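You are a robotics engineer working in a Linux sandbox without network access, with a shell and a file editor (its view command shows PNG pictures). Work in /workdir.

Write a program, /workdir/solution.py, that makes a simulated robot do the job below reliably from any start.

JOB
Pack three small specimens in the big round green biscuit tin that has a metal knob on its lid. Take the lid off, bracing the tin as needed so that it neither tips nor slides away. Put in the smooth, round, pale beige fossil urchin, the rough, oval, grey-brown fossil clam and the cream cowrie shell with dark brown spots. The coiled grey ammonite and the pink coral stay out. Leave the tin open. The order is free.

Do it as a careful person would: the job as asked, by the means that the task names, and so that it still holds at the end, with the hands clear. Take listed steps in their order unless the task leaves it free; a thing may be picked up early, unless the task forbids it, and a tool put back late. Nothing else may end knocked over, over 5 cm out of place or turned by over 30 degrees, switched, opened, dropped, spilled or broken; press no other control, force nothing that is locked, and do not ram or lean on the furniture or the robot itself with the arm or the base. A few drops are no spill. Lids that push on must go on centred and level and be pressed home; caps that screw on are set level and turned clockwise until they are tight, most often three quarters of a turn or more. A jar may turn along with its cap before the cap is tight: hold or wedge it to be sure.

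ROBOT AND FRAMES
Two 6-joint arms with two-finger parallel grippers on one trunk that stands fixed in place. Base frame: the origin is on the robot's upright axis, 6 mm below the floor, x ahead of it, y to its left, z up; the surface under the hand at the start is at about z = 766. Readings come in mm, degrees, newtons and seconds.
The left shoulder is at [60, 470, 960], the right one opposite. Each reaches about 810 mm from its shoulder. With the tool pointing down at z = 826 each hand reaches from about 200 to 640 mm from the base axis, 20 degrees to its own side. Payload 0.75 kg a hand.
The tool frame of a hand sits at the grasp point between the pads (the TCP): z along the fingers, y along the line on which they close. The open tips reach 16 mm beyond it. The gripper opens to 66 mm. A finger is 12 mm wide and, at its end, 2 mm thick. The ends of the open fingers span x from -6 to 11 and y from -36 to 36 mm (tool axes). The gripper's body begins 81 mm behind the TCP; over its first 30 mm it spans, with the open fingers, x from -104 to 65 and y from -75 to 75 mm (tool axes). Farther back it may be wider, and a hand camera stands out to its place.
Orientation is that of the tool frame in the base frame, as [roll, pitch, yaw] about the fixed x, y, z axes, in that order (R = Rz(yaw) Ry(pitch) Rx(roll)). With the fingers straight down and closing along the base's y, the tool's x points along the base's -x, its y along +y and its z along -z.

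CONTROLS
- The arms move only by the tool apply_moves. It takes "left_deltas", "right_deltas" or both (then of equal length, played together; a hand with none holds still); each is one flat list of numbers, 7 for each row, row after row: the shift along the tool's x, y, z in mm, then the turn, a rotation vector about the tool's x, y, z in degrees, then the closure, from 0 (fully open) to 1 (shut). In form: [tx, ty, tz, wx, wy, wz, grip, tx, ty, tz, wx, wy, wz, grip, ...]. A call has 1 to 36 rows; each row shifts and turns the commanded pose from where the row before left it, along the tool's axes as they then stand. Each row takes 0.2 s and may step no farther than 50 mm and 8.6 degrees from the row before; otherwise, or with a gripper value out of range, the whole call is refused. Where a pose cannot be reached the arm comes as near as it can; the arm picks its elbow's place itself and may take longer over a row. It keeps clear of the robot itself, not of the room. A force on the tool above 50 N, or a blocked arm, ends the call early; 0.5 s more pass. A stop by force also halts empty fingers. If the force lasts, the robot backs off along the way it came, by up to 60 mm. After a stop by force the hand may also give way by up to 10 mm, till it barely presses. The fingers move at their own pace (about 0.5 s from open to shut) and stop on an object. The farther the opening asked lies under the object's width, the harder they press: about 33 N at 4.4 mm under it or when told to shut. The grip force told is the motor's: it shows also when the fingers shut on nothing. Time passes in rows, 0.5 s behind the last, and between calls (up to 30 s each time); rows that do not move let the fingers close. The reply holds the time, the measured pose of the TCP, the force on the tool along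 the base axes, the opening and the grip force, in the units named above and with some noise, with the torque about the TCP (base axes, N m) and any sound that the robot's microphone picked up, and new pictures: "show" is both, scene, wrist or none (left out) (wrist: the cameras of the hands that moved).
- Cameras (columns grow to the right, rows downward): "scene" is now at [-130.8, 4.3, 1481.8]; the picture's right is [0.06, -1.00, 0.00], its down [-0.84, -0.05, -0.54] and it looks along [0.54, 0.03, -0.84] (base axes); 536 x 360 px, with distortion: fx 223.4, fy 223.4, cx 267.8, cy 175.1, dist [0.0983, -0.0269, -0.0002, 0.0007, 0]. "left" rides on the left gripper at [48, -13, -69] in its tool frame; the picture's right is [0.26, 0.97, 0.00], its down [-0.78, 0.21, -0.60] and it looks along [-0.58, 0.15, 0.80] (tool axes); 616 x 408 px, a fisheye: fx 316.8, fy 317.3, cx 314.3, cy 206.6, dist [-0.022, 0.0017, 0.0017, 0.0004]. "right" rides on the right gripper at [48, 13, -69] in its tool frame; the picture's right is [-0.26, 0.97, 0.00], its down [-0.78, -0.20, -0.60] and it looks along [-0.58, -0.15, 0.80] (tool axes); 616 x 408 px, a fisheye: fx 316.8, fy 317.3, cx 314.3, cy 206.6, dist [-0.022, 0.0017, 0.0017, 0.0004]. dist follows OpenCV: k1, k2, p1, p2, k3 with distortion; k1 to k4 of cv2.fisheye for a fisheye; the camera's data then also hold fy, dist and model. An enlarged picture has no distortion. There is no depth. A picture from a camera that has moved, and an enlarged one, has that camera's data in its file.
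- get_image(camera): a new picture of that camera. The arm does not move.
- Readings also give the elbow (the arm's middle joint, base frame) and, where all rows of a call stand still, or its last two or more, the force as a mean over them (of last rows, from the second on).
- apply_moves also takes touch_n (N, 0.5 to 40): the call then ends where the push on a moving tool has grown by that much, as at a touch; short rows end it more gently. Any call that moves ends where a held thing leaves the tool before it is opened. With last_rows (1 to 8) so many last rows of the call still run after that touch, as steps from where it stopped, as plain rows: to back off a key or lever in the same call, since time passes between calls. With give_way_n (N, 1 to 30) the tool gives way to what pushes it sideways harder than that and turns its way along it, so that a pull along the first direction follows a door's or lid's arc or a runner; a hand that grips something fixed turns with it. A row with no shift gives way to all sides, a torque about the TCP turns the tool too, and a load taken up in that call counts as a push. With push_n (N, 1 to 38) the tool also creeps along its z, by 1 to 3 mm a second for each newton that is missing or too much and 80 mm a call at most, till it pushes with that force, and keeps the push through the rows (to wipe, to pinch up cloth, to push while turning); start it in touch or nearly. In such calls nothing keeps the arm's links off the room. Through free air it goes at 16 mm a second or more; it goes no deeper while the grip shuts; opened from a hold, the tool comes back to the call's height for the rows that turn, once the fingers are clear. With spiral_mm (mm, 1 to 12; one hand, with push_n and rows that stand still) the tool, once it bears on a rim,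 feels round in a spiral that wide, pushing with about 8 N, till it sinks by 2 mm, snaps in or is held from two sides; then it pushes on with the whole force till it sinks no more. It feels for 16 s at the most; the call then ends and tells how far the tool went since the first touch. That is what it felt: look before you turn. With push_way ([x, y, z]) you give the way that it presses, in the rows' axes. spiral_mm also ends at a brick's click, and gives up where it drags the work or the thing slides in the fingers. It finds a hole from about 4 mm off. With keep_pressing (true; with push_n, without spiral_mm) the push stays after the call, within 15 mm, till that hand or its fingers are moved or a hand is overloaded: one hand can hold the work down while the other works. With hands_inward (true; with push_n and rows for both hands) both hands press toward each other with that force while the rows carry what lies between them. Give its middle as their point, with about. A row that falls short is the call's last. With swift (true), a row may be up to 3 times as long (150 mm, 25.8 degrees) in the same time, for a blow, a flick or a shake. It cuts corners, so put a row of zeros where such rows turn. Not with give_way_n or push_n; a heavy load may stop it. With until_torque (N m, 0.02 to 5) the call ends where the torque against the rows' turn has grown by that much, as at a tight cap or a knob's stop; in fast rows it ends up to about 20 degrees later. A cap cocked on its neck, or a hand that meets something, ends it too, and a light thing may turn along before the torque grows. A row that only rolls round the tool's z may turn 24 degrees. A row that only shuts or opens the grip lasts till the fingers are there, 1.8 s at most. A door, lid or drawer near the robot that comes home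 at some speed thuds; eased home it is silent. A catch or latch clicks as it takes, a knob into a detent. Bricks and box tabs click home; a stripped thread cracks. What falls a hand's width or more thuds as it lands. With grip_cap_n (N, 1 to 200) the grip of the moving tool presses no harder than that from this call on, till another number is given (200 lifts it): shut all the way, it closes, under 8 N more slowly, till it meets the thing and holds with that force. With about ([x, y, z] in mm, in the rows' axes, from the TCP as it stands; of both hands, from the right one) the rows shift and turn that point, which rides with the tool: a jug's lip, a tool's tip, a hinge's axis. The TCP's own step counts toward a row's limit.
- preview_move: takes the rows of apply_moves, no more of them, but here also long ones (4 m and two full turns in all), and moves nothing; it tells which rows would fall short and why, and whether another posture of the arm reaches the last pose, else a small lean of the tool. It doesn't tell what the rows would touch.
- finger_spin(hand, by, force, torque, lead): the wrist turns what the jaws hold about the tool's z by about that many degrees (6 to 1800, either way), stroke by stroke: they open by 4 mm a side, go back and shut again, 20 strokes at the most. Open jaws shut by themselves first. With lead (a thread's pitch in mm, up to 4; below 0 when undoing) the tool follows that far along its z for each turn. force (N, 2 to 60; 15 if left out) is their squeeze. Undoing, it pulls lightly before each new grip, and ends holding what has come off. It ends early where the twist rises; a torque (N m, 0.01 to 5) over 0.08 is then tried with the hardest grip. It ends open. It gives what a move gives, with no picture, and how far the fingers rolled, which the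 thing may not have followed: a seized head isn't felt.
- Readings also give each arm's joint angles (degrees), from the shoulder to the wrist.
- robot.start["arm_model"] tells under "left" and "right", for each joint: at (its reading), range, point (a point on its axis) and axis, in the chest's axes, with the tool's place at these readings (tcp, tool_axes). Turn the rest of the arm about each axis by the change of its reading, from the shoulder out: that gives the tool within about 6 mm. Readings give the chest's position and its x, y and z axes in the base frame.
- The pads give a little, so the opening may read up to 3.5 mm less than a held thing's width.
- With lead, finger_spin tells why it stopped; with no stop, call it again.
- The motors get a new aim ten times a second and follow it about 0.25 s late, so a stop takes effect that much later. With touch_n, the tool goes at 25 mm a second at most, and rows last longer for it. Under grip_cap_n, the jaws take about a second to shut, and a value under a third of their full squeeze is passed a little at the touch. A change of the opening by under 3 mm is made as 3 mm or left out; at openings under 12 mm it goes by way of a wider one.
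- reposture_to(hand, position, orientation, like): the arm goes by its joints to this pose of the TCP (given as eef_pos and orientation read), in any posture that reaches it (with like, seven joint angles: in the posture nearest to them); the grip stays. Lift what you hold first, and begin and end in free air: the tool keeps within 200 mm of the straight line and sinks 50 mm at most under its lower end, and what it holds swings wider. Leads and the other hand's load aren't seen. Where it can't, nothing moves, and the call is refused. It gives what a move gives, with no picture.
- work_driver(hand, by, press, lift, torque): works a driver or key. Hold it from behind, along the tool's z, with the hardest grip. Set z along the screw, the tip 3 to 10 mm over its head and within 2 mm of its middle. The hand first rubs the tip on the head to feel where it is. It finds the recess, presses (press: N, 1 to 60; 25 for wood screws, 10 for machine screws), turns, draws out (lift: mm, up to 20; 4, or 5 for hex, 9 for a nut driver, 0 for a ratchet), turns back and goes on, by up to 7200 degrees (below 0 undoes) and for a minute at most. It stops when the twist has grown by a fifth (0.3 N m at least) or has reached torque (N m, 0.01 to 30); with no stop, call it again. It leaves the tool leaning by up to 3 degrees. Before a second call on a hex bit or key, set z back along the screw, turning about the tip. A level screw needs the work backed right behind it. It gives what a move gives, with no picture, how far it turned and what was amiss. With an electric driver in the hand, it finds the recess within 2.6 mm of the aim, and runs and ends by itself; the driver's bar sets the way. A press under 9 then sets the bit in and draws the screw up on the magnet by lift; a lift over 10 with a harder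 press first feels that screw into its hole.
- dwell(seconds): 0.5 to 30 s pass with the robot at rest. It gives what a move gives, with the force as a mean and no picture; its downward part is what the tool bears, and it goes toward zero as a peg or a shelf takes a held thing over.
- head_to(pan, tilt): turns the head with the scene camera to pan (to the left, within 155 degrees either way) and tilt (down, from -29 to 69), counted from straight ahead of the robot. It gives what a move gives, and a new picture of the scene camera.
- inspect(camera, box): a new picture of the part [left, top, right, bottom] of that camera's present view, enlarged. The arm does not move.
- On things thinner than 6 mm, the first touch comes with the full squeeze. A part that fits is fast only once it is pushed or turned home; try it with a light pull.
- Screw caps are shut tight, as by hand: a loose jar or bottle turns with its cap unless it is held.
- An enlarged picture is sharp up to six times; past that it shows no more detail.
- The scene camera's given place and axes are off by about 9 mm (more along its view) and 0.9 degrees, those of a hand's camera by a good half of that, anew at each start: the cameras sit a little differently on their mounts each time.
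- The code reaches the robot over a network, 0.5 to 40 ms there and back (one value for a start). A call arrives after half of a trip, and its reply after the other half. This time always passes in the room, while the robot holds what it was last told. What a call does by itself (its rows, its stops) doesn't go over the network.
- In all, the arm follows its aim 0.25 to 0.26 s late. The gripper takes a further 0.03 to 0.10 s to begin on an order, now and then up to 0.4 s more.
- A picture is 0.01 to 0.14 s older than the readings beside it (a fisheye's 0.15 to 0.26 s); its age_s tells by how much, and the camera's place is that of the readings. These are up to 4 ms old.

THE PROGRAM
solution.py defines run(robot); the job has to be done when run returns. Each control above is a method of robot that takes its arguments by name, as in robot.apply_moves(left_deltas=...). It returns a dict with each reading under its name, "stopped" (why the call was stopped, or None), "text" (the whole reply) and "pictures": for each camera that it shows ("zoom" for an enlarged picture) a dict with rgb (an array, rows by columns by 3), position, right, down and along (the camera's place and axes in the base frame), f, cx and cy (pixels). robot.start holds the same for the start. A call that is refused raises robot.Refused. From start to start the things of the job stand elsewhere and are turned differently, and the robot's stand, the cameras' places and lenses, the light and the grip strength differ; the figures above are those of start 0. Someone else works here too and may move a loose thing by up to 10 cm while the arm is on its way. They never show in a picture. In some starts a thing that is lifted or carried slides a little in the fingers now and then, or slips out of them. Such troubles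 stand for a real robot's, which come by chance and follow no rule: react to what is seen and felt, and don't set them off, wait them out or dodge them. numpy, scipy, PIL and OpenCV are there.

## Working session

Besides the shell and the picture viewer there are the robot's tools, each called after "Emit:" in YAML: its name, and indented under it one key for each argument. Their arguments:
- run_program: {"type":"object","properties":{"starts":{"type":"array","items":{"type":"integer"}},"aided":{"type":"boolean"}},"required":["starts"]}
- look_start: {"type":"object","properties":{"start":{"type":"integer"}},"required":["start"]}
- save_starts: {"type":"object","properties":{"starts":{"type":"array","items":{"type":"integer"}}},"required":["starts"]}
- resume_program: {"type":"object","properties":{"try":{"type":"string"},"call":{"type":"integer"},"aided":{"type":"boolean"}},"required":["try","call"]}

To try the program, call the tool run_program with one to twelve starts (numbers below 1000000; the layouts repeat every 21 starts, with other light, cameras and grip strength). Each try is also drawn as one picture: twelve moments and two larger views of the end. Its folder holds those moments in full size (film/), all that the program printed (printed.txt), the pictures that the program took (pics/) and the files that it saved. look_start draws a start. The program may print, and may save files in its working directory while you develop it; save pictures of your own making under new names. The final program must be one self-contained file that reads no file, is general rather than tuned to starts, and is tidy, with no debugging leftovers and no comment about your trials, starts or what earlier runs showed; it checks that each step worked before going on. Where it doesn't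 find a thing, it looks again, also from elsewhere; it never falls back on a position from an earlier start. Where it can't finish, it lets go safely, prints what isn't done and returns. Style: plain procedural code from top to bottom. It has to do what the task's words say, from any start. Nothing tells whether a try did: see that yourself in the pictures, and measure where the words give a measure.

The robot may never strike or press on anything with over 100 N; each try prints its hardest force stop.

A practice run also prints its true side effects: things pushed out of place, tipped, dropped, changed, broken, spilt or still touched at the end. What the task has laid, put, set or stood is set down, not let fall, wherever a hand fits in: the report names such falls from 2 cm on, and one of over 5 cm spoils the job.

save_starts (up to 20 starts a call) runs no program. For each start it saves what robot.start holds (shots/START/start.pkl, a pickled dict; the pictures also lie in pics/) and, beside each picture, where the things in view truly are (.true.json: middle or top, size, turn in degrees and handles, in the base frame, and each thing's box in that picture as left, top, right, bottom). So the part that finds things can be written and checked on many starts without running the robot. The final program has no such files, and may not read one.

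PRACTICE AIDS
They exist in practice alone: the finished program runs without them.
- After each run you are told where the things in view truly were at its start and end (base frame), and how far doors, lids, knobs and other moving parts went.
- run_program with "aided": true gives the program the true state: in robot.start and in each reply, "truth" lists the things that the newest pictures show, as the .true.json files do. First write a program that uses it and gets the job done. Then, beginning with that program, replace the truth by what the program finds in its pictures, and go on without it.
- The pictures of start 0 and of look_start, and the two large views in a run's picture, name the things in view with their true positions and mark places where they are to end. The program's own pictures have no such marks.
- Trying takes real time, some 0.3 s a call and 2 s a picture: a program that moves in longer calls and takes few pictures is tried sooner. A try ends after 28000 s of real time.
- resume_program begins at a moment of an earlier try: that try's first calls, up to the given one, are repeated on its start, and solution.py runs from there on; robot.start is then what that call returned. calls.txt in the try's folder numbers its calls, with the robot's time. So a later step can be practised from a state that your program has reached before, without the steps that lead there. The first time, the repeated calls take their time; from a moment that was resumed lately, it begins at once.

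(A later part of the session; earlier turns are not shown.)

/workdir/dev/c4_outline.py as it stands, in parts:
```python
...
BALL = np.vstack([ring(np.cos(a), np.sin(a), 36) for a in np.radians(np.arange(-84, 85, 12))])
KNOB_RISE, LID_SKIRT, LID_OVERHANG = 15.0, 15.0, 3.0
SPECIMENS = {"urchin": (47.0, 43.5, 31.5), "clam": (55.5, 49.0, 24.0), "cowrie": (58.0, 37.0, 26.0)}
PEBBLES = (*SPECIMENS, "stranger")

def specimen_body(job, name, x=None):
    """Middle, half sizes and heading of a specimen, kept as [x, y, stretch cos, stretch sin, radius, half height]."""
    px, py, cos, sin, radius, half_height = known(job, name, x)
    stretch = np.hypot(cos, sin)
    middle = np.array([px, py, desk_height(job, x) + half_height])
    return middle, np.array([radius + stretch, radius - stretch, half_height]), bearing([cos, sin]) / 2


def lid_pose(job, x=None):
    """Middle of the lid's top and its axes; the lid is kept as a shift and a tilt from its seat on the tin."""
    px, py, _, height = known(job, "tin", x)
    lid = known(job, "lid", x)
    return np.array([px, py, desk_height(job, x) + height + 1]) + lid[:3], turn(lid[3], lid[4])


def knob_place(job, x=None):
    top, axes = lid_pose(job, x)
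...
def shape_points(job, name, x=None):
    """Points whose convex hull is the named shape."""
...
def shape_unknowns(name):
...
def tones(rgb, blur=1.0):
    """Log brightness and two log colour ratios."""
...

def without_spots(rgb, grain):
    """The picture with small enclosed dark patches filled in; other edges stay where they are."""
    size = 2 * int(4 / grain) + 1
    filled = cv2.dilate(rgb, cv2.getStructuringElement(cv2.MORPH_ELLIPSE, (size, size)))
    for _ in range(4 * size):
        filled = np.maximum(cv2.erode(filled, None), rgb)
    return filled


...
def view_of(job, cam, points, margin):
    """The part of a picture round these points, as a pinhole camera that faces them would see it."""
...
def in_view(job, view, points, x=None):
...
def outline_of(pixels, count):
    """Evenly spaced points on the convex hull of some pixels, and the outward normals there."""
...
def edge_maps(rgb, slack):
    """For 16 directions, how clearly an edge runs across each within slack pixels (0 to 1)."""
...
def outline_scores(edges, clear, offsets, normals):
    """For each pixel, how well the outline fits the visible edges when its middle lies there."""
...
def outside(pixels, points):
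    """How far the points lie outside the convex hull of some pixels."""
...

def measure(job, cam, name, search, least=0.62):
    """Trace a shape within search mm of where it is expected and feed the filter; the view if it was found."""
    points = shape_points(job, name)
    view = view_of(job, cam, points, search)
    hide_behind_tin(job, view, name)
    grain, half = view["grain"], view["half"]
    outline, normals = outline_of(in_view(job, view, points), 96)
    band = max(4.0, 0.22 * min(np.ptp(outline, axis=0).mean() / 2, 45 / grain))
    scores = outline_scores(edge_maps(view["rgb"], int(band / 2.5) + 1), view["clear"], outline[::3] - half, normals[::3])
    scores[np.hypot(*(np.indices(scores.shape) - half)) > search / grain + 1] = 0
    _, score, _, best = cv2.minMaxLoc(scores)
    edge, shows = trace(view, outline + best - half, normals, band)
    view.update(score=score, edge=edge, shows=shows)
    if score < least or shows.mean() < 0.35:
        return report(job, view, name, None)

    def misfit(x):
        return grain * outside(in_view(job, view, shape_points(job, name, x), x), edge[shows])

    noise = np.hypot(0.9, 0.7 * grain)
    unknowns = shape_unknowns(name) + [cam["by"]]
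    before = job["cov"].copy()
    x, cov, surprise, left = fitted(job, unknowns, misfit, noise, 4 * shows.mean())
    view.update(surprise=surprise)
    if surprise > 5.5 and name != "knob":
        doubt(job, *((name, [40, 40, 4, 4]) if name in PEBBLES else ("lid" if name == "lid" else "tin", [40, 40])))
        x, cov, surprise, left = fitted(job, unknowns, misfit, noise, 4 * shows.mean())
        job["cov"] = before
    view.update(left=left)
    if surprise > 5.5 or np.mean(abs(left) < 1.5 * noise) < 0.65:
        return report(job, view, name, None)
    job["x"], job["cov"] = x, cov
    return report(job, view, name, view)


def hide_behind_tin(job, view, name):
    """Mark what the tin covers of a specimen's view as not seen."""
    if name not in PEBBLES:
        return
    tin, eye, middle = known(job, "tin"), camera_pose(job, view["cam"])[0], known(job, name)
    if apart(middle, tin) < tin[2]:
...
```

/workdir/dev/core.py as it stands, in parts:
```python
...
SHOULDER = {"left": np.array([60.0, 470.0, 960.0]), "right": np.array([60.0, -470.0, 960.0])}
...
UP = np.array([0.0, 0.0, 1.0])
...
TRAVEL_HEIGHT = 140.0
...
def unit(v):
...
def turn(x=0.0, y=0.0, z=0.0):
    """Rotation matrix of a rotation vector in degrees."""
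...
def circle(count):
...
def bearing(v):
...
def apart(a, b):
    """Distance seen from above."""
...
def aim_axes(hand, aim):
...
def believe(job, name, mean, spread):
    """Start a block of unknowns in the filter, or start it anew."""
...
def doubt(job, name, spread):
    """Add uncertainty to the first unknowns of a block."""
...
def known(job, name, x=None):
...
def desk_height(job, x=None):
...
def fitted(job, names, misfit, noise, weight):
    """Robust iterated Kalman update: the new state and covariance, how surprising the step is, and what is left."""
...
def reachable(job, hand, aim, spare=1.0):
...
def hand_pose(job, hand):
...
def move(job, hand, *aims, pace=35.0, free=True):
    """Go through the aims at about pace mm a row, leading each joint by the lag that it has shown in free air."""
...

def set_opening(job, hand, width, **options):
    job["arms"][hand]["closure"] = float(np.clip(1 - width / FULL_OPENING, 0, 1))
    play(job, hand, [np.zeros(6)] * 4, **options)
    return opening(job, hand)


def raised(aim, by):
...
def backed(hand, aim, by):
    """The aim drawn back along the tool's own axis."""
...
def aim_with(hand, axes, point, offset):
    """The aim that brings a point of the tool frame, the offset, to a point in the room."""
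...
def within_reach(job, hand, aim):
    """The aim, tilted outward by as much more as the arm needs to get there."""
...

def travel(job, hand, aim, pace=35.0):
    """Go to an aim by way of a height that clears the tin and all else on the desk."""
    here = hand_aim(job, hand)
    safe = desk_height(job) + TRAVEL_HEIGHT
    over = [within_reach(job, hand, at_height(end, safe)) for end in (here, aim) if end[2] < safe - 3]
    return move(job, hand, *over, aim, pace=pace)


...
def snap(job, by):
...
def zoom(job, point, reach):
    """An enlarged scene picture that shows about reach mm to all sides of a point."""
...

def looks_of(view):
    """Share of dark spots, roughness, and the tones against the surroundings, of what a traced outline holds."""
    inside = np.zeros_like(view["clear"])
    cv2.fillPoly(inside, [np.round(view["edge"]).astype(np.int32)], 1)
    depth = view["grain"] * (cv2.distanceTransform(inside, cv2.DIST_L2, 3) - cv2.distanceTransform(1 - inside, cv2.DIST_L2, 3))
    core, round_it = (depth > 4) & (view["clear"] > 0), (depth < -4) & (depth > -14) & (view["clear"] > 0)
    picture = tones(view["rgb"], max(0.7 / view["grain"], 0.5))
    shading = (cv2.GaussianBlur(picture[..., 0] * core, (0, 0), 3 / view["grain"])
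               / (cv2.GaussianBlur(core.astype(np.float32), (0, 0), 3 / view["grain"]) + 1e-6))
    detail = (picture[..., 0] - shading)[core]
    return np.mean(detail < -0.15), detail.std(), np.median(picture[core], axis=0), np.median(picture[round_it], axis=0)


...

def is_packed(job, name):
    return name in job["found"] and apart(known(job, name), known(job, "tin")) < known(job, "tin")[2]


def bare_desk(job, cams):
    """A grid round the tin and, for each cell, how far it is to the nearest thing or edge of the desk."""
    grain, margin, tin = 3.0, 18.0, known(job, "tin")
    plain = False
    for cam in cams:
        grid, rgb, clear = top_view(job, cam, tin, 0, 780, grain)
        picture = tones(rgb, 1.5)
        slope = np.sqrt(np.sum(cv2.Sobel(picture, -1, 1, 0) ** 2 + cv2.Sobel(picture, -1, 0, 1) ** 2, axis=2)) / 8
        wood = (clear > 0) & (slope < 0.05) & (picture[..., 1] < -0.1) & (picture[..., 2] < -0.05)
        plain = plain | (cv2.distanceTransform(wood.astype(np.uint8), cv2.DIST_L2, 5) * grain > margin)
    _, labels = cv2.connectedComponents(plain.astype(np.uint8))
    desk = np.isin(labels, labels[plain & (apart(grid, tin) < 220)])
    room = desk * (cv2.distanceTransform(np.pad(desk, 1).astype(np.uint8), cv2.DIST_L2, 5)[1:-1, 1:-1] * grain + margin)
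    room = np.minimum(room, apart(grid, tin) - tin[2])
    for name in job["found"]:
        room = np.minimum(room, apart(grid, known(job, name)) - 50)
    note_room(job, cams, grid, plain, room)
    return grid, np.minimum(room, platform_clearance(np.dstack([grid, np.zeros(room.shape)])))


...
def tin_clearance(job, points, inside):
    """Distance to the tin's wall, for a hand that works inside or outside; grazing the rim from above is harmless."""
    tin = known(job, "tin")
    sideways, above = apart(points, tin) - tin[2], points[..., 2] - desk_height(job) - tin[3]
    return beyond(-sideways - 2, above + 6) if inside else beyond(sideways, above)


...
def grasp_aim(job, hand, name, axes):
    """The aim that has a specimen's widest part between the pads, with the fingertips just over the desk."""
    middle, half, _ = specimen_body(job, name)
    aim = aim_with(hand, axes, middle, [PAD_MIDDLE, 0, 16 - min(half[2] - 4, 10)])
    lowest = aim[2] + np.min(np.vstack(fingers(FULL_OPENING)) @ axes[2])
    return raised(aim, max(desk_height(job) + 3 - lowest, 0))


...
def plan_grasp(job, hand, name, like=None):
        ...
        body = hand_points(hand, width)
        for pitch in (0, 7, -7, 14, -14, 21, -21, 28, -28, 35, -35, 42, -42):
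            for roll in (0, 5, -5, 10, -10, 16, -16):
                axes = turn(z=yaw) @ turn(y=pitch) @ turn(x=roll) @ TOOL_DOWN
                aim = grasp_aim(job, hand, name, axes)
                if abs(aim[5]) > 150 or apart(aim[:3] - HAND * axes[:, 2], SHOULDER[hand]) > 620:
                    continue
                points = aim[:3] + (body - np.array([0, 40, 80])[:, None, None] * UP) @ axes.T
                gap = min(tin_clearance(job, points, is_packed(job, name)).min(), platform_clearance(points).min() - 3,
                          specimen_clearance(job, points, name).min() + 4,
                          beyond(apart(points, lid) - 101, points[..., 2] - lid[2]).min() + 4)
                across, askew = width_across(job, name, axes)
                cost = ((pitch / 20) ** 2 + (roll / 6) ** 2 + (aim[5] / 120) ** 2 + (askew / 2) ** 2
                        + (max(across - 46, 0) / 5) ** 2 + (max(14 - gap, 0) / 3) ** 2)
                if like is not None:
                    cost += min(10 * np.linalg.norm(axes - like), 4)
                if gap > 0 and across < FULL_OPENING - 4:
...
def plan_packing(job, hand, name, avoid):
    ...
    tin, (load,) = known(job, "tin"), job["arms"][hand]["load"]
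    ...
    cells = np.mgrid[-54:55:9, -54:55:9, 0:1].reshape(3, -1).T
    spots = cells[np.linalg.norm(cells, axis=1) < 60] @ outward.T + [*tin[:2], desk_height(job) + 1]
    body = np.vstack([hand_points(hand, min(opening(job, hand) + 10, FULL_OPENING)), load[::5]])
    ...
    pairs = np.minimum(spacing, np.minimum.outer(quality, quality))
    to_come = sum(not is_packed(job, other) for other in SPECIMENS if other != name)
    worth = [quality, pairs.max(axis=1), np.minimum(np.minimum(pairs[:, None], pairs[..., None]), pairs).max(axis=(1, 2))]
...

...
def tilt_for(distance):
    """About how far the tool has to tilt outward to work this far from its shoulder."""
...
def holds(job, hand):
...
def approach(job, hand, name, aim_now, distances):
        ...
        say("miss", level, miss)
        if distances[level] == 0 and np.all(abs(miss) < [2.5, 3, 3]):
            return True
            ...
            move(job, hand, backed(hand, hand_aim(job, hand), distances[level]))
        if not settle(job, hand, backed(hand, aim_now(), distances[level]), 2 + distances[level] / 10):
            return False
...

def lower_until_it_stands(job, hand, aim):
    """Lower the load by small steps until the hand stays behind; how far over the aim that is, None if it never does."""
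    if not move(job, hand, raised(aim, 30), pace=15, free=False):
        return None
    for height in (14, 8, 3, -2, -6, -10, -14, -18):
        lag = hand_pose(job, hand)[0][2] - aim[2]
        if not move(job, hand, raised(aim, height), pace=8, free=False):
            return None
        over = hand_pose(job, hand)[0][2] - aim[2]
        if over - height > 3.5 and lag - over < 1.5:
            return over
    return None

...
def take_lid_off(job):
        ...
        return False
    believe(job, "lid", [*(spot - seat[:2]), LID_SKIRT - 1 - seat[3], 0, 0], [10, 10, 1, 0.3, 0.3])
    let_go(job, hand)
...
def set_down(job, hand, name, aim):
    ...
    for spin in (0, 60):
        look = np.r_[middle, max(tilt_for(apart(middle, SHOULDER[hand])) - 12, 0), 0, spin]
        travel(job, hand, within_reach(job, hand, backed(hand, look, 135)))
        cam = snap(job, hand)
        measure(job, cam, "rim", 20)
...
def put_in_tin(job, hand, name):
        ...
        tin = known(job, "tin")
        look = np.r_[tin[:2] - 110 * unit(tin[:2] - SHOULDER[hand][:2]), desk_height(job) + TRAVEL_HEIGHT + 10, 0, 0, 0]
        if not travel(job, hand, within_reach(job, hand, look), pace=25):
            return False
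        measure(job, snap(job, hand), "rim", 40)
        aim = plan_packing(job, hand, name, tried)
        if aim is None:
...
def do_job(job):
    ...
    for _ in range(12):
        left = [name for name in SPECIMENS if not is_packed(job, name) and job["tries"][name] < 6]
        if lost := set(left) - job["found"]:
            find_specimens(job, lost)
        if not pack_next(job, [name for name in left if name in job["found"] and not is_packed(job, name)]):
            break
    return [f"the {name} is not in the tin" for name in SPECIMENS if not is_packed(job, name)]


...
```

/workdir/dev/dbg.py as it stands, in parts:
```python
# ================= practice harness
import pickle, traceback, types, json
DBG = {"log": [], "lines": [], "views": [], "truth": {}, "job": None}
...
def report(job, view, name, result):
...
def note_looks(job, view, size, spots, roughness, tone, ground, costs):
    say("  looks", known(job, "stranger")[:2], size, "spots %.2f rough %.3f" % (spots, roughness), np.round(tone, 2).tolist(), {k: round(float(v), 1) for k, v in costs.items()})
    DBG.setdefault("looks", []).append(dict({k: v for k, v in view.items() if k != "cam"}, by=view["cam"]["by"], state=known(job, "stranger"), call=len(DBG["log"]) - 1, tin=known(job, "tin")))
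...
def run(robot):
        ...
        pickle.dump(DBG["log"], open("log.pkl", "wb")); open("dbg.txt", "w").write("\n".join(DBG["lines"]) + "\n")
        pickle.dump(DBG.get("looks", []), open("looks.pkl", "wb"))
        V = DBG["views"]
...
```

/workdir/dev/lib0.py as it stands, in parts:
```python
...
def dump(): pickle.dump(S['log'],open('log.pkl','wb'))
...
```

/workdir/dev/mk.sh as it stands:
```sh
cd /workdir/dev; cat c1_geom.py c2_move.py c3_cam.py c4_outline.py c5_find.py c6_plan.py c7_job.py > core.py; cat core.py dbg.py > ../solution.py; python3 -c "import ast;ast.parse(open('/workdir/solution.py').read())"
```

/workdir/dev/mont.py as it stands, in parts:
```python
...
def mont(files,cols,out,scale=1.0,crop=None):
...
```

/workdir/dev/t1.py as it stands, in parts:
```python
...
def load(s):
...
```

View /tmp/a.png

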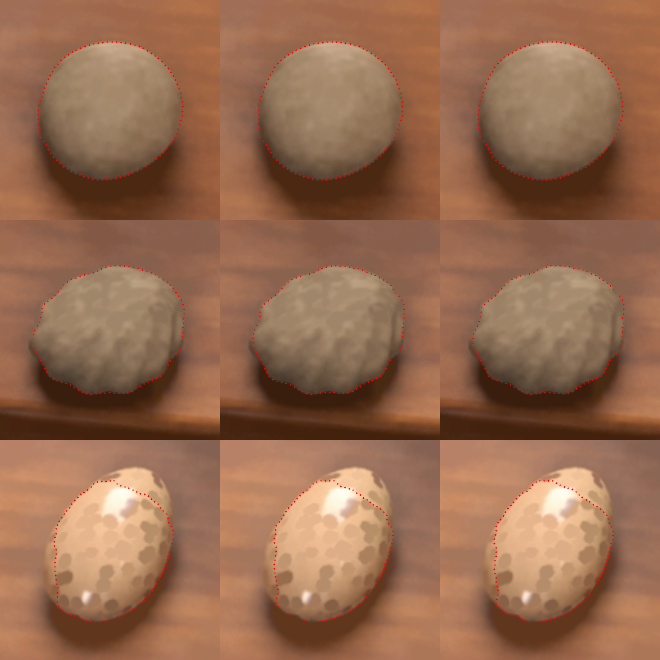

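```bash
cd /workdir/dev; df -h /workdir | tail -1; nproc; python3 - <<'E'
def sub(f,a,b):
    s=open(f).read(); assert s.count(a)==1,(f,a,s.count(a)); open(f,'w').write(s.replace(a,b))
open('ed.py','w').write('''def sub(f,a,b):
    s=open(f).read(); assert s.count(a)==1,(f,a,s.count(a)); open(f,'w').write(s.replace(a,b))
def fn(f,name,new):
    import re
    s=open(f).read(); m=re.search(r'^def %s\\(.*?(?=^\\S|\\Z)'%name,s,re.S|re.M); assert m,(f,name)
    open(f,'w').write(s[:m.start()]+(new.strip('\\n')+'\\n\\n\\n' if new else '')+s[m.end():])
''')
from ed import *
fn('c4_outline.py','without_spots','')
fn('c4_outline.py','trace','''
def figure_map(view, outline):
    """For each pixel, whether its hue is more like that within an outline (+1) or that round it (-1); spots filled."""
    depth = depth_within(view, outline)
    core, ground = (depth > 3) & (view["clear"] > 0), (depth < -5) & (depth > -16) & (view["clear"] > 0)
    if min(core.sum(), ground.sum()) < 20:
        return np.zeros(depth.shape, np.float32)
    hue = tones(view["rgb"])[..., 1:]
    own, other = np.median(hue[core], axis=0), np.median(hue[ground], axis=0)
    figure = np.clip(4 * (hue - (own + other) / 2) @ (own - other) / (np.sum((own - other) ** 2) + 0.01), -1, 1)
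    size = 2 * int(3 / view["grain"]) + 1
    return cv2.morphologyEx(figure, cv2.MORPH_CLOSE, cv2.getStructuringElement(cv2.MORPH_ELLIPSE, (size, size)))


def depth_within(view, outline):
    """How many mm each pixel lies within an outline."""
    inside = np.zeros_like(view["clear"])
    cv2.fillPoly(inside, [np.round(outline).astype(np.int32)], 1)
    inward, outward = (cv2.distanceTransform(mask, cv2.DIST_L2, 3) for mask in (inside, 1 - inside))
    return view["grain"] * (inward - outward)


def trace(view, points, normals, band, pebble):
    """Follow the strongest smooth edge within band pixels of an outline: its points, and which of them show."""
    offsets = np.arange(-band, band + 0.1, 0.33)
    grid = (points[:, None] + normals[:, None] * offsets[:, None]).astype(np.float32)
    picture = cv2.GaussianBlur(view["rgb"].astype(np.float32), (0, 0), 0.8)
    strip = cv2.remap(picture, grid, None, cv2.INTER_CUBIC, borderMode=cv2.BORDER_REPLICATE)
    change = np.gradient(strip, 0.33, axis=1) / (strip.mean(axis=1, keepdims=True) + 8)
    strength = np.sqrt(change.mean(axis=2) ** 2 + 12 * change.var(axis=2))
    clear = cv2.remap(view["clear"], grid, None, cv2.INTER_NEAREST) > 0
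    visible = clear[:, abs(offsets) < 3].all(axis=1)
    gain = strength / (strength + 0.08) * clear
    if pebble:
        figure = cv2.remap(figure_map(view, points), grid, None, cv2.INTER_LINEAR) * clear
        gain += 0.05 * view["grain"] * np.cumsum(figure, axis=1)
    gain = gain * visible[:, None] - 0.1 * (offsets / band) ** 2
    bend = (0.25 * view["grain"] ** 2 if pebble else 0.1) * (offsets[:, None] - offsets) ** 2
    count, best, back = len(points), np.zeros(len(offsets)), []
    for i in range(2 * count):
        options = best - bend
        back.append(options.argmax(axis=1))
        best = options.max(axis=1) + gain[i % count]
    k, path = best.argmax(), np.zeros(count, int)
    for i in range(2 * count - 1, count // 2 - 1, -1):
        path[i % count], k = k, back[i][k]
    each = np.arange(count)
    return grid[each, path].astype(float), visible & clear[each, path] & (strength[each, path] > 0.015)
''')
fn('c4_outline.py','measure','''
def measure(job, cam, name, search, least=0.62):
    """Trace a shape within search mm of where it is expected and feed the filter; the view if it was found."""
    points = shape_points(job, name)
    view = view_of(job, cam, points, search)
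    hide_behind_tin(job, view, name)
    grain, half = view["grain"], view["half"]
    outline, normals = outline_of(in_view(job, view, points), 96)
    band = max(4.0, 0.22 * min(np.ptp(outline, axis=0).mean() / 2, 45 / grain))
    scores = outline_scores(edge_maps(view["rgb"], int(band / 2.5) + 1), view["clear"], outline[::3] - half, normals[::3])
    scores[np.hypot(*(np.indices(scores.shape) - half)) > search / grain + 1] = 0
    _, score, _, best = cv2.minMaxLoc(scores)
    pebble = name in PEBBLES
    edge, shows = trace(view, outline + best - half, normals, band * (1.5 if pebble else 1), pebble)
    view.update(score=score, edge=edge, shows=shows)
    if score < least or shows.mean() < 0.3:
        return report(job, view, name, None)

    def misfit(x):
        return grain * outside(in_view(job, view, shape_points(job, name, x), x), edge[shows])

    noise = np.hypot(0.9, 0.7 * grain)
    unknowns = shape_unknowns(name) + [cam["by"]]
    before = job["cov"].copy()
    x, cov, surprise, left = fitted(job, unknowns, misfit, noise, 4 * shows.mean())
    view.update(surprise=surprise)
    if surprise > 4.5 and name != "knob":
        allow_for_shift(job, name)
        x, cov, surprise, left = fitted(job, unknowns, misfit, noise, 4 * shows.mean())
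        job["cov"] = before
    view.update(left=left)
    if surprise > 5.5 or np.mean(abs(left) < 1.5 * noise) < 0.65:
        return report(job, view, name, None)
    job["x"], job["cov"] = x, cov
    return report(job, view, name, view)


def allow_for_shift(job, name):
    """Let the filter accept that a thing has been moved; what lies in the tin goes with it."""
    if name in PEBBLES or name == "lid":
        doubt(job, name, [45, 45, 6, 6])
        return
    together = np.array([job["slots"][thing][:2] for thing in ["tin", *packed(job)]])
    for slots in together.T:
        job["cov"][np.ix_(slots, slots)] += 45 ** 2
''')
fn('c4_outline.py','specimen_body','''
def within_tin(job, name):
    return apart(known(job, name), known(job, "tin")) < known(job, "tin")[2]


def packed(job):
    return [name for name in SPECIMENS if name in job["found"] and within_tin(job, name)]


def specimen_body(job, name, x=None):
    """Middle, half sizes and heading of a specimen, kept as [x, y, stretch cos, stretch sin, radius, half height]."""
    px, py, cos, sin, radius, half_height = known(job, name, x)
    stretch = np.hypot(cos, sin)
    middle = np.array([px, py, desk_height(job, x) + TIN_FLOOR * within_tin(job, name) + half_height])
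    return middle, np.array([radius + stretch, radius - stretch, half_height]), bearing([cos, sin]) / 2
''')
fn('c4_outline.py','lid_pose','''
def lid_pose(job, x=None):
    """Middle of the lid's top and its axes; the lid is kept as a shift and a tilt, while shut from its seat."""
    px, py, _, height = known(job, "tin", x)
    lid = known(job, "lid", x)
    origin = np.zeros(3) if job["open"] else np.array([px, py, height + 1])
    return origin + desk_height(job, x) * UP + lid[:3], turn(lid[3], lid[4])
''')
sub('c4_outline.py','KNOB_RISE, LID_SKIRT, LID_OVERHANG = 15.0, 15.0, 3.0','KNOB_RISE, LID_SKIRT, LID_OVERHANG, TIN_FLOOR = 15.0, 15.0, 3.0, 4.0')
fn('c5_find.py','is_packed','')
fn('c5_find.py','looks_of','''
def looks_of(view):
    """Share of dark spots, roughness, and the tones against the surroundings, of what a traced outline holds."""
    depth = depth_within(view, view["edge"])
    core, round_it = (depth > 4) & (view["clear"] > 0), (depth < -4) & (depth > -14) & (view["clear"] > 0)
    picture = tones(view["rgb"], max(0.7 / view["grain"], 0.5))
    shading = (cv2.GaussianBlur(picture[..., 0] * core, (0, 0), 3 / view["grain"])
               / (cv2.GaussianBlur(core.astype(np.float32), (0, 0), 3 / view["grain"]) + 1e-6))
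    detail = (picture[..., 0] - shading)[core]
    return np.mean(detail < -0.15), detail.std(), np.median(picture[core], axis=0), np.median(picture[round_it], axis=0)
''')
sub('c5_find.py','(slope < 0.05)','(slope < 0.08)')
sub('c6_plan.py','is_packed(job, name)).min()','within_tin(job, name)).min()')
sub('c6_plan.py','desk_height(job) + 1]','desk_height(job) + TIN_FLOOR]')
sub('c6_plan.py','max(desk_height(job) + 3 - lowest, 0)','max(middle[2] - half[2] + 3 - lowest, 0)')
sub('c6_plan.py','to_come = sum(not is_packed(job, other) for other in SPECIMENS if other != name)','to_come = len(SPECIMENS) - len(packed(job)) - 1')
sub('c2_move.py','''def travel(job''','''def looking_at(job, hand, point, offset, spin=0.0):
    """The least tilted aim within reach that has a point of the room at this offset in the tool frame."""
    options = [aim_with(hand, aim_axes(hand, np.r_[point, tilt, 0, spin]), point, offset) for tilt in range(0, 60, 2)]
    return next((option for option in options if reachable(job, hand, option, 0.6)), options[-1])


def travel(job''')
fn('c7_job.py','lower_until_it_stands','''
def lower_until_it_stands(job, hand, aim):
    """Lower the load by small steps until the hand stays behind; how far over the aim that is, None if it never does."""
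    heights, reached = (55, 40, 26, 18, 12, 7, 3, -1, -5, -9, -13, -17, -21, -25), []
    for i, height in enumerate(heights):
        if not move(job, hand, raised(aim, height), pace=15 if i < 3 else 8, free=i < 2) or not holds(job, hand):
            return None
        reached.append(hand_pose(job, hand)[0][2] - aim[2])
        if i > 2 and reached[-3] - reached[-1] < 0.3 * (heights[i - 2] - height) and reached[-1] - height > 3:
            return reached[-1]
    return None
''')
sub('c7_job.py','believe(job, "lid", [*(spot - seat[:2]), LID_SKIRT - 1 - seat[3], 0, 0], [10, 10, 1, 0.3, 0.3])','believe(job, "lid", [*spot, LID_SKIRT, 0, 0], [10, 10, 1, 0.3, 0.3])')
sub('c7_job.py','''        look = np.r_[middle, max(tilt_for(apart(middle, SHOULDER[hand])) - 12, 0), 0, spin]
        travel(job, hand, within_reach(job, hand, backed(hand, look, 135)))
''','''        travel(job, hand, looking_at(job, hand, middle, [-15, 0, 145], spin))
''')
sub('c7_job.py','''        look = np.r_[tin[:2] - 110 * unit(tin[:2] - SHOULDER[hand][:2]), desk_height(job) + TRAVEL_HEIGHT + 10, 0, 0, 0]
        if not travel(job, hand, within_reach(job, hand, look), pace=25):
            return False
        measure(job, snap(job, hand), "rim", 40)
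''','''        rim = np.r_[tin[:2], desk_height(job) + tin[3]]
        if not travel(job, hand, looking_at(job, hand, rim, [-15, 0, 100]), pace=25):
            return False
        measure(job, zoom(job, rim, 200), "tin", 110)
        measure(job, snap(job, hand), "rim", 40)
''')
sub('c7_job.py','''        tin = known(job, "tin")
        measure(job, snap(job, hand), "rim", 20)
        aim[:2] += known(job, "tin")[:2] - tin[:2]
''','')
sub('c7_job.py','np.all(abs(miss) < [2.5, 3, 3])','np.all(abs(miss) < ([2.5, 3, 3] if name == "knob" else [3, 4, 3.5]))')
sub('c7_job.py','2 + distances[level] / 10','2.5 + distances[level] / 10')
sub('c7_job.py','if not is_packed(job, name) and job["tries"]','if name not in packed(job) and job["tries"]')
sub('c7_job.py','and not is_packed(job, name)]):','and name not in packed(job)]):')
sub('c7_job.py','if not is_packed(job, name)]\n','if name not in packed(job)]\n')
sub('dbg.py','np.round(tone, 2).tolist()','"%.2f %.2f %.2f" % tuple(tone)')
sub('dbg.py','''def set_opening(job''','''_measure, _bare = measure, bare_desk
def frozen(job):
    return {k: copy.deepcopy(job[k]) for k in ("x", "cov", "slots", "arms", "found", "open")}
def measure(job, cam, name, search, **kw):
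    rec = dict(job=frozen(job), cam=cam, name=name, search=search, kw=kw, call=len(DBG["log"]) - 1, truth=dict(DBG["truth"]))
    v = _measure(job, cam, name, search, **kw); rec["ok"] = bool(v); DBG.setdefault("meas", []).append(rec); return v
def bare_desk(job, cams):
    DBG.setdefault("meas", []).append(dict(job=frozen(job), cams=list(cams), name="desk", truth=dict(DBG["truth"]))); return _bare(job, cams)
def set_opening(job''')
sub('dbg.py','import pickle,','import copy, pickle,')
sub('dbg.py','pickle.dump(DBG.get("looks", []), open("looks.pkl", "wb"))','pickle.dump(DBG.get("meas", []), open("meas.pkl", "wb"))')
E
bash mk.sh; cat > t3.py <<'E'
import sys, pickle, glob; sys.path.insert(0,'/workdir/dev')
from core import *
from mont import mont
L=pickle.load(open('/workdir/runs/008_start3/looks.pkl','rb'))
ims=[]
for v in [L[0],L[1],L[4]]:
    pts=v['edge']
    for mode in range(2):
        o,n=outline_of(pts,96)
        e,s=trace(v,o,n,0.33*24/v['grain'],True); pts=e
        im=cv2.resize(v['rgb'][...,::-1],None,fx=2.5,fy=2.5)
        for p in e: cv2.circle(im,tuple(int(x) for x in (p+.5)*2.5),1,(0,0,255),-1)
        ims.append(cv2.resize(im,(220,220)))
    ims.append(cv2.resize(np.dstack([(figure_map(v,o)*127+128).astype(np.uint8)]*3),(220,220)))
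mont(ims,3,'/tmp/a.png',1)
E
python3 t3.py
```

```text
/dev/vda        252G  1.9G   80G   3% /
2
```

View /tmp/a.png

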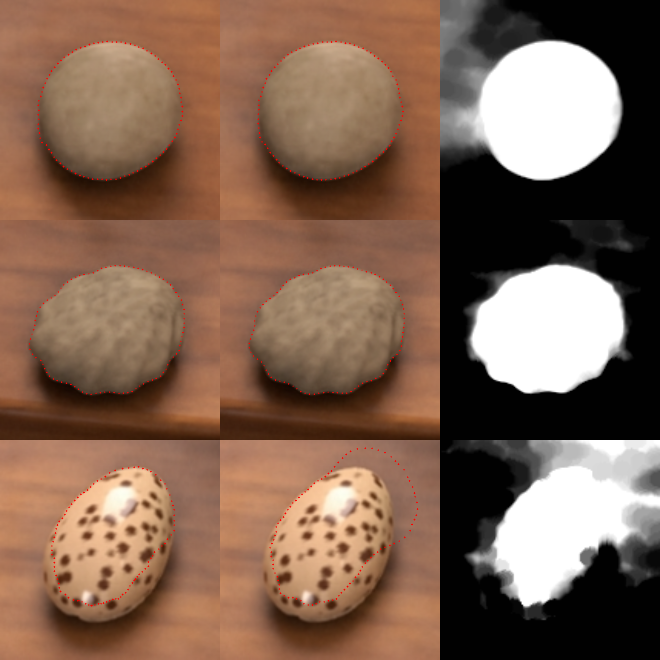

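```bash
cd /workdir/dev; python3 - <<'E'
from ed import *
fn('c4_outline.py','figure_map','')
sub('c4_outline.py','''        figure = cv2.remap(figure_map(view, points), grid, None, cv2.INTER_LINEAR) * clear
        gain += 0.05 * view["grain"] * np.cumsum(figure, axis=1)
''','''        spots = cv2.remap(spots_of(view), grid, None, cv2.INTER_LINEAR) * clear
        left_out = np.maximum.accumulate(np.maximum(spots, gain ** 2)[:, ::-1], axis=1)[:, ::-1]
        gain -= np.pad(left_out, ((0, 0), (0, 8)), mode="edge")[:, 8:]
''')
sub('c4_outline.py','def depth_within','''def spots_of(view):
    """For each pixel, how clearly it belongs to a small dark spot (0 to 1)."""
    size = 2 * int(3.5 / view["grain"]) + 3
    disc = cv2.getStructuringElement(cv2.MORPH_ELLIPSE, (size, size))
    return np.clip(cv2.morphologyEx(tones(view["rgb"])[..., 0], cv2.MORPH_BLACKHAT, disc) * 4 - 1, 0, 1)


def depth_within''')
E
bash mk.sh; sed -i 's/figure_map(v,o)\*127+128/spots_of(v)*255/' t3.py; python3 t3.py
```

```text
(no output)
```

View /tmp/a.png

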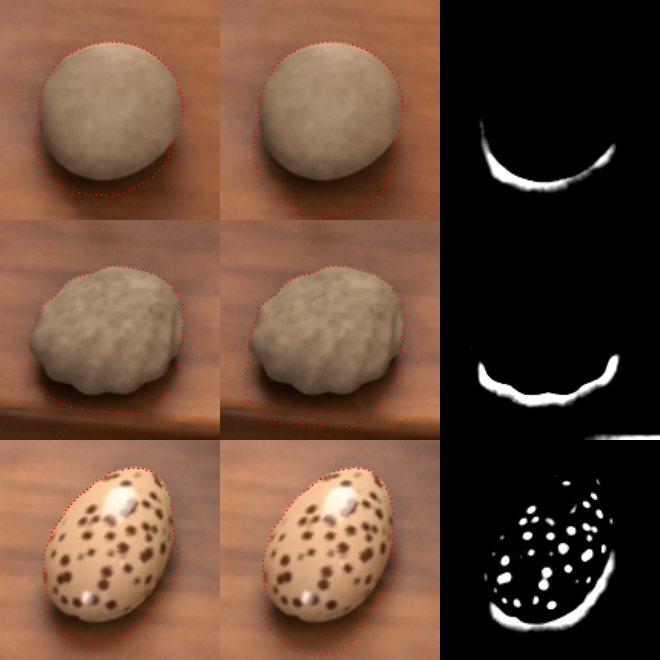

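```bash
cd /workdir/dev; python3 - <<'E'
from ed import *
sub('c4_outline.py','''        left_out = np.maximum.accumulate(np.maximum(spots, gain ** 2)[:, ::-1], axis=1)[:, ::-1]
        gain -= np.pad(left_out, ((0, 0), (0, 8)), mode="edge")[:, 8:]
''','''        gain -= 1.5 * np.maximum.accumulate(spots[:, ::-1], axis=1)[:, ::-1]
''')
fn('c4_outline.py','spots_of','''def spots_of(view):
    """For each pixel, how clearly it belongs to a small round dark spot (0 to 1)."""
    scale = np.hypot(1.0 / view["grain"], 0.6)
    light = cv2.GaussianBlur(tones(view["rgb"], 0.5)[..., 0], (0, 0), scale)
    xx, xy, yy = (cv2.Sobel(light, -1, dx, 2 - dx) / 4 for dx in (2, 1, 0))
    least_curvature = (xx + yy) / 2 - np.hypot((xx - yy) / 2, xy)
    return np.clip(least_curvature * scale ** 2 / 0.025 - 0.6, 0, 1).astype(np.float32)
''')
E
bash mk.sh; python3 t3.py
```

```text
(no output)
```

View /tmp/a.png

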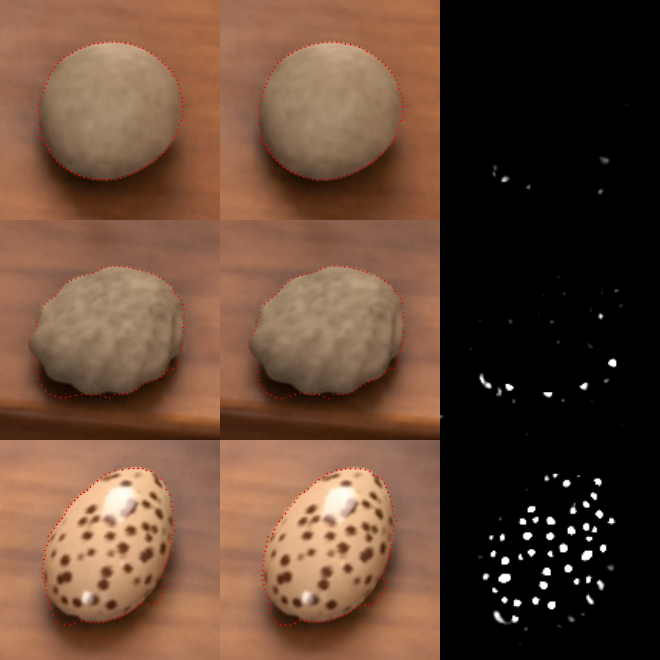

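```bash
cd /workdir/dev; python3 - <<'E'
from ed import *
sub('c4_outline.py','''light = cv2.GaussianBlur(tones(view["rgb"], 0.5)[..., 0], (0, 0), scale)''','''light = cv2.GaussianBlur(np.log(view["rgb"].mean(axis=2) + 120), (0, 0), scale)''')
sub('c4_outline.py','scale ** 2 / 0.025 - 0.6','scale ** 2 / 0.012 - 0.6')
E
bash mk.sh
```

```text
(no output)
```

Emit:
run_program:
  starts: [0,1,2,5,7,8,17,18]
  aided: true

```text
start 0: the program ran to its end; ended at 36 s after 44 calls; force stops 0; side effects: none; picture: runs/009_start0/film.png
truly, at the start (base frame, mm): round tin middle [519.0, 80.0, 808.0], turned -86.0 degrees; fossil urchin middle [315.0, 35.0, 781.0], turned 70.0 degrees; fossil clam middle [305.0, 154.0, 777.0], turned 62.0 degrees; cowrie shell middle [287.0, 233.0, 779.0], turned 28.0 degrees; lid middle [519.0, 80.0, 854.0], turned -86.0 degrees
truly, at the end (base frame, mm): round tin middle [519.0, 80.0, 808.0], turned -86.0 degrees; fossil urchin middle [315.0, 35.0, 781.0], turned 70.0 degrees; fossil clam middle [305.0, 154.0, 777.0], turned 62.0 degrees; cowrie shell middle [287.0, 233.0, 779.0], turned 28.0 degrees; door bolt middle [404.0, -409.0, 1039.0], slid to 0.0 (shut 0.0, open 18.0); lid middle [519.0, 80.0, 854.0], turned -86.0 degrees
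truly, parts that move: door bolt slides from 0 (shut) to 18 (open) mm: 0 at the start, 0 to 0 on the way, 0 at the end; right table drawer slides from 0 (shut) to 290 (open) mm: 0 at the start, 0 to 0 on the way, 0 at the end; ink pad lid turns from 0 (shut) to 172 (open) degrees: 153.8 at the start, 153.8 to 153.8 on the way, 153.8 at the end; specimen scale tare button slides from 0 (shut) to 2 (open) mm: -0 at the start, -0 to -0 on the way, -0 at the end
Not done: the lid is not laid aside, so nothing is packed.

start 1: the program ran to its end; ended at 285 s after 190 calls; force stops 0; side effects: none; picture: runs/009_start1/film.png
truly, at the start (base frame, mm): round tin middle [549.0, 31.0, 800.0], turned -88.0 degrees; fossil urchin middle [517.0, -115.0, 772.0], turned 55.0 degrees; fossil clam middle [371.0, 62.0, 768.0], turned 101.0 degrees; cowrie shell middle [474.0, 228.0, 770.0], turned 68.0 degrees; lid middle [549.0, 31.0, 845.0], turned -88.0 degrees; door bolt middle [418.0, -453.0, 1030.0], slid to 0.0 (shut 0.0, open 18.0); ink pad middle [675.0, 271.0, 764.0], turned -79.0 degrees; right table drawer middle [499.0, 160.0, 668.0], slid to 0.0 (shut 0.0, open 290.0); pink coral middle [651.0, -147.0, 785.0], turned -58.0 degrees; specimen dish middle [650.0, -145.0, 773.0], turned -88.0 degrees; ink pad lid middle [750.0, 285.0, 777.0], turned to 164.9 degrees (shut 0.0, open 172.0); rubber stamp middle [600.0, 563.0, 796.0], turned -88.0 degrees
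truly, at the end (base frame, mm): round tin middle [549.0, 32.0, 800.0], turned -88.0 degrees; fossil urchin middle [544.0, -15.0, 776.0], turned 35.0 degrees; fossil clam middle [595.0, -11.0, 772.0], turned 140.0 degrees; cowrie shell middle [580.0, 48.0, 774.0], turned 141.0 degrees; door bolt middle [418.0, -453.0, 1030.0], slid to 0.0 (shut 0.0, open 18.0); lid middle [480.0, 419.0, 774.0], turned -53.0 degrees
truly, parts that move: door bolt slides from 0 (shut) to 18 (open) mm: 0 at the start, 0 to 0 on the way, 0 at the end; right table drawer slides from 0 (shut) to 290 (open) mm: 0 at the start, 0 to 0 on the way, 0 at the end; ink pad lid turns from 0 (shut) to 172 (open) degrees: 164.9 at the start, 164.9 to 164.9 on the way, 164.9 at the end; specimen scale tare button slides from 0 (shut) to 2 (open) mm: -0 at the start, -0 to -0 on the way, -0 at the end
Done.

start 2: the program ran to its end; ended at 323 s after 221 calls; force stops 0; side effects: none; picture: runs/009_start2/film.png
truly, at the start (base frame, mm): round tin middle [525.0, 87.0, 800.0], turned -84.0 degrees; fossil urchin middle [291.0, 45.0, 774.0], turned 161.0 degrees; fossil clam middle [375.0, 132.0, 770.0], turned 70.0 degrees; cowrie shell middle [381.0, 290.0, 770.0], turned 3.0 degrees; lid middle [525.0, 87.0, 846.0], turned -84.0 degrees; pink coral middle [638.0, -85.0, 785.0], turned -54.0 degrees; ink pad middle [636.0, 334.0, 764.0], turned -75.0 degrees; specimen dish middle [637.0, -83.0, 774.0], turned -84.0 degrees; ink pad lid middle [708.0, 352.0, 783.0], turned to 155.6 degrees (shut 0.0, open 172.0); right table drawer middle [467.0, 212.0, 668.0], slid to 0.0 (shut 0.0, open 290.0); rubber stamp middle [543.0, 621.0, 797.0], turned -84.0 degrees
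truly, at the end (base frame, mm): round tin middle [525.0, 86.0, 800.0], turned -84.0 degrees; fossil urchin middle [500.0, 106.0, 778.0], turned 152.0 degrees; fossil clam middle [561.0, 108.0, 774.0], turned 47.0 degrees; cowrie shell middle [560.0, 48.0, 774.0], turned -38.0 degrees; door bolt middle [425.0, -405.0, 1030.0], slid to 0.0 (shut 0.0, open 18.0); lid middle [432.0, 469.0, 774.0], turned -44.0 degrees
truly, parts that move: ink pad lid turns from 0 (shut) to 172 (open) degrees: 155.6 at the start, 155.6 to 155.6 on the way, 155.6 at the end; right table drawer slides from 0 (shut) to 290 (open) mm: 0 at the start, 0 to 0 on the way, 0 at the end; door bolt slides from 0 (shut) to 18 (open) mm: 0 at the start, 0 to 0 on the way, 0 at the end; specimen scale tare button slides from 0 (shut) to 2 (open) mm: -0 at the start, -0 to -0 on the way, -0 at the end
Done.

start 5: the program ran to its end; ended at 198 s after 150 calls; force stops 0; side effects: none; picture: runs/009_start5/film.png
truly, at the start (base frame, mm): round tin middle [535.0, 99.0, 798.0], turned -84.0 degrees; fossil urchin middle [364.0, -48.0, 771.0], turned 42.0 degrees; fossil clam middle [329.0, 132.0, 767.0], turned -12.0 degrees; cowrie shell middle [475.0, 269.0, 770.0], turned -58.0 degrees; lid middle [535.0, 99.0, 844.0], turned -84.0 degrees; pink coral middle [648.0, -73.0, 784.0], turned -54.0 degrees; specimen dish middle [648.0, -71.0, 772.0], turned -84.0 degrees; ink pad middle [646.0, 346.0, 762.0], turned -75.0 degrees; right table drawer middle [477.0, 224.0, 666.0], slid to 0.0 (shut 0.0, open 290.0); ink pad lid middle [719.0, 365.0, 778.0], turned to 161.0 degrees (shut 0.0, open 172.0)
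truly, at the end (base frame, mm): round tin middle [535.0, 98.0, 798.0], turned -84.0 degrees; fossil urchin middle [566.0, 113.0, 775.0], turned 79.0 degrees; fossil clam middle [581.0, 63.0, 771.0], turned -45.0 degrees; cowrie shell middle [475.0, 269.0, 770.0], turned -58.0 degrees; door bolt middle [436.0, -393.0, 1029.0], slid to 0.0 (shut 0.0, open 18.0); lid middle [462.0, 447.0, 773.0], turned -49.0 degrees
truly, parts that move: right table drawer slides from 0 (shut) to 290 (open) mm: 0 at the start, 0 to 0 on the way, 0 at the end; ink pad lid turns from 0 (shut) to 172 (open) degrees: 161 at the start, 161 to 161 on the way, 161 at the end; door bolt slides from 0 (shut) to 18 (open) mm: 0 at the start, 0 to 0 on the way, 0 at the end; specimen scale tare button slides from 0 (shut) to 2 (open) mm: -0 at the start, -0 to -0 on the way, -0 at the end
Not done: the cowrie is not in the tin.

start 7: the program ran to its end; ended at 40 s after 48 calls; force stops 1, the hardest at 50 N; side effects: none; picture: runs/009_start7/film.png
truly, at the start (base frame, mm): round tin middle [570.0, 17.0, 802.0], turned -86.0 degrees; fossil urchin middle [427.0, -27.0, 775.0], turned 166.0 degrees; fossil clam middle [347.0, -14.0, 771.0], turned 98.0 degrees; cowrie shell middle [442.0, 164.0, 773.0], turned -83.0 degrees; lid middle [570.0, 17.0, 848.0], turned -86.0 degrees; door bolt middle [457.0, -472.0, 1033.0], slid to 0.0 (shut 0.0, open 18.0); right table drawer middle [515.0, 143.0, 670.0], slid to 0.0 (shut 0.0, open 290.0); pink coral middle [678.0, -158.0, 788.0], turned -56.0 degrees; specimen dish middle [677.0, -156.0, 776.0], turned -86.0 degrees
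truly, at the end (base frame, mm): round tin middle [569.0, 17.0, 802.0], turned -86.0 degrees; fossil urchin middle [427.0, -27.0, 775.0], turned 166.0 degrees; fossil clam middle [347.0, -14.0, 771.0], turned 98.0 degrees; cowrie shell middle [442.0, 164.0, 773.0], turned -83.0 degrees; door bolt middle [457.0, -472.0, 1033.0], slid to 0.0 (shut 0.0, open 18.0)
truly, parts that move: door bolt slides from 0 (shut) to 18 (open) mm: 0 at the start, 0 to 0 on the way, 0 at the end; right table drawer slides from 0 (shut) to 290 (open) mm: 0 at the start, 0 to 0 on the way, 0 at the end; ink pad lid turns from 0 (shut) to 172 (open) degrees: 159.1 at the start, 159.1 to 159.1 on the way, 159.1 at the end; specimen scale tare button slides from 0 (shut) to 2 (open) mm: -0 at the start, -0 to -0 on the way, -0 at the end
Not done: the lid is not laid aside, so nothing is packed.

start 8: the program ran to its end; ended at 48 s after 48 calls; force stops 0; side effects: none; picture: runs/009_start8/film.png
truly, at the start (base frame, mm): round tin middle [532.0, -32.0, 808.0], turned -95.0 degrees; fossil urchin middle [484.0, -172.0, 781.0], turned 24.0 degrees; fossil clam middle [482.0, 121.0, 777.0], turned 94.0 degrees; cowrie shell middle [418.0, 215.0, 778.0], turned -179.0 degrees; lid middle [532.0, -32.0, 853.0], turned -95.0 degrees; door bolt middle [342.0, -496.0, 1038.0], slid to 0.0 (shut 0.0, open 18.0); pink coral middle [611.0, -222.0, 793.0], turned -65.0 degrees; specimen dish middle [611.0, -220.0, 781.0], turned -95.0 degrees; right table drawer middle [498.0, 102.0, 676.0], slid to 0.0 (shut 0.0, open 290.0)
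truly, at the end (base frame, mm): round tin middle [530.0, -32.0, 808.0], turned -95.0 degrees; fossil urchin middle [484.0, -172.0, 781.0], turned 24.0 degrees; fossil clam middle [482.0, 121.0, 777.0], turned 94.0 degrees; cowrie shell middle [418.0, 215.0, 778.0], turned -179.0 degrees; door bolt middle [342.0, -496.0, 1038.0], slid to 0.0 (shut 0.0, open 18.0); lid middle [461.0, 388.0, 782.0], turned -58.0 degrees
truly, parts that move: door bolt slides from 0 (shut) to 18 (open) mm: 0 at the start, 0 to 0 on the way, 0 at the end; right table drawer slides from 0 (shut) to 290 (open) mm: 0 at the start, 0 to 0 on the way, 0 at the end; specimen scale tare button slides from 0 (shut) to 2 (open) mm: -0 at the start, -0 to -0 on the way, -0 at the end; ink pad lid turns from 0 (shut) to 172 (open) degrees: 158.5 at the start, 158.5 to 158.5 on the way, 158.5 at the end
Not done: the lid is not laid aside, so nothing is packed.

start 17: the program ran to its end; ended at 210 s after 160 calls; force stops 0; side effects: fossil clam on the floor; picture: runs/009_start17/film.png
truly, at the start (base frame, mm): round tin middle [563.0, -697.0, 807.0], turned -133.0 degrees; fossil urchin middle [390.0, -557.0, 780.0], turned -170.0 degrees; fossil clam middle [507.0, -426.0, 776.0], turned 66.0 degrees; cowrie shell middle [602.0, -477.0, 777.0], turned 31.0 degrees; lid middle [563.0, -697.0, 852.0], turned -133.0 degrees
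truly, at the end (base frame, mm): round tin middle [563.0, -695.0, 807.0], turned -132.0 degrees; fossil urchin middle [560.0, -724.0, 784.0], turned 110.0 degrees; fossil clam middle [335.0, 176.0, 16.0], turned 35.0 degrees; cowrie shell middle [617.0, -701.0, 781.0], turned 5.0 degrees
truly, parts that move: right table drawer slides from 0 (shut) to 290 (open) mm: 0 at the start, 0 to 0 on the way, 0 at the end; ink pad lid turns from 0 (shut) to 172 (open) degrees: 167.7 at the start, 167.7 to 167.7 on the way, 167.7 at the end; specimen scale tare button slides from 0 (shut) to 2 (open) mm: -0 at the start, -0 to -0 on the way, -0 at the end
Not done: the clam is not in the tin.

start 18: the program ran to its end; ended at 251 s after 231 calls; force stops 2, the hardest at 50 N; side effects: none; picture: runs/009_start18/film.png
truly, at the start (base frame, mm): round tin middle [427.0, 785.0, 806.0], turned -41.0 degrees; fossil urchin middle [428.0, 532.0, 780.0], turned -142.0 degrees; fossil clam middle [155.0, 715.0, 777.0], turned 56.0 degrees; cowrie shell middle [228.0, 649.0, 776.0], turned 114.0 degrees; door bolt middle [694.0, 360.0, 1037.0], slid to 0.0 (shut 0.0, open 18.0); lid middle [427.0, 785.0, 852.0], turned -41.0 degrees
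truly, at the end (base frame, mm): round tin middle [427.0, 785.0, 806.0], turned -41.0 degrees; fossil urchin middle [471.0, 822.0, 784.0], turned -123.0 degrees; fossil clam middle [155.0, 715.0, 777.0], turned 56.0 degrees; cowrie shell middle [228.0, 649.0, 776.0], turned 114.0 degrees; door bolt middle [694.0, 360.0, 1037.0], slid to 0.0 (shut 0.0, open 18.0)
truly, parts that move: door bolt slides from 0 (shut) to 18 (open) mm: 0 at the start, 0 to 0 on the way, 0 at the end; right table drawer slides from 0 (shut) to 290 (open) mm: 0 at the start, 0 to 0 on the way, 0 at the end; specimen scale tare button slides from 0 (shut) to 2 (open) mm: -0 at the start, -0 to -0 on the way, -0 at the end; ink pad lid turns from 0 (shut) to 172 (open) degrees: 158.8 at the start, 158.8 to 158.8 on the way, 158.8 at the end
Done.
```

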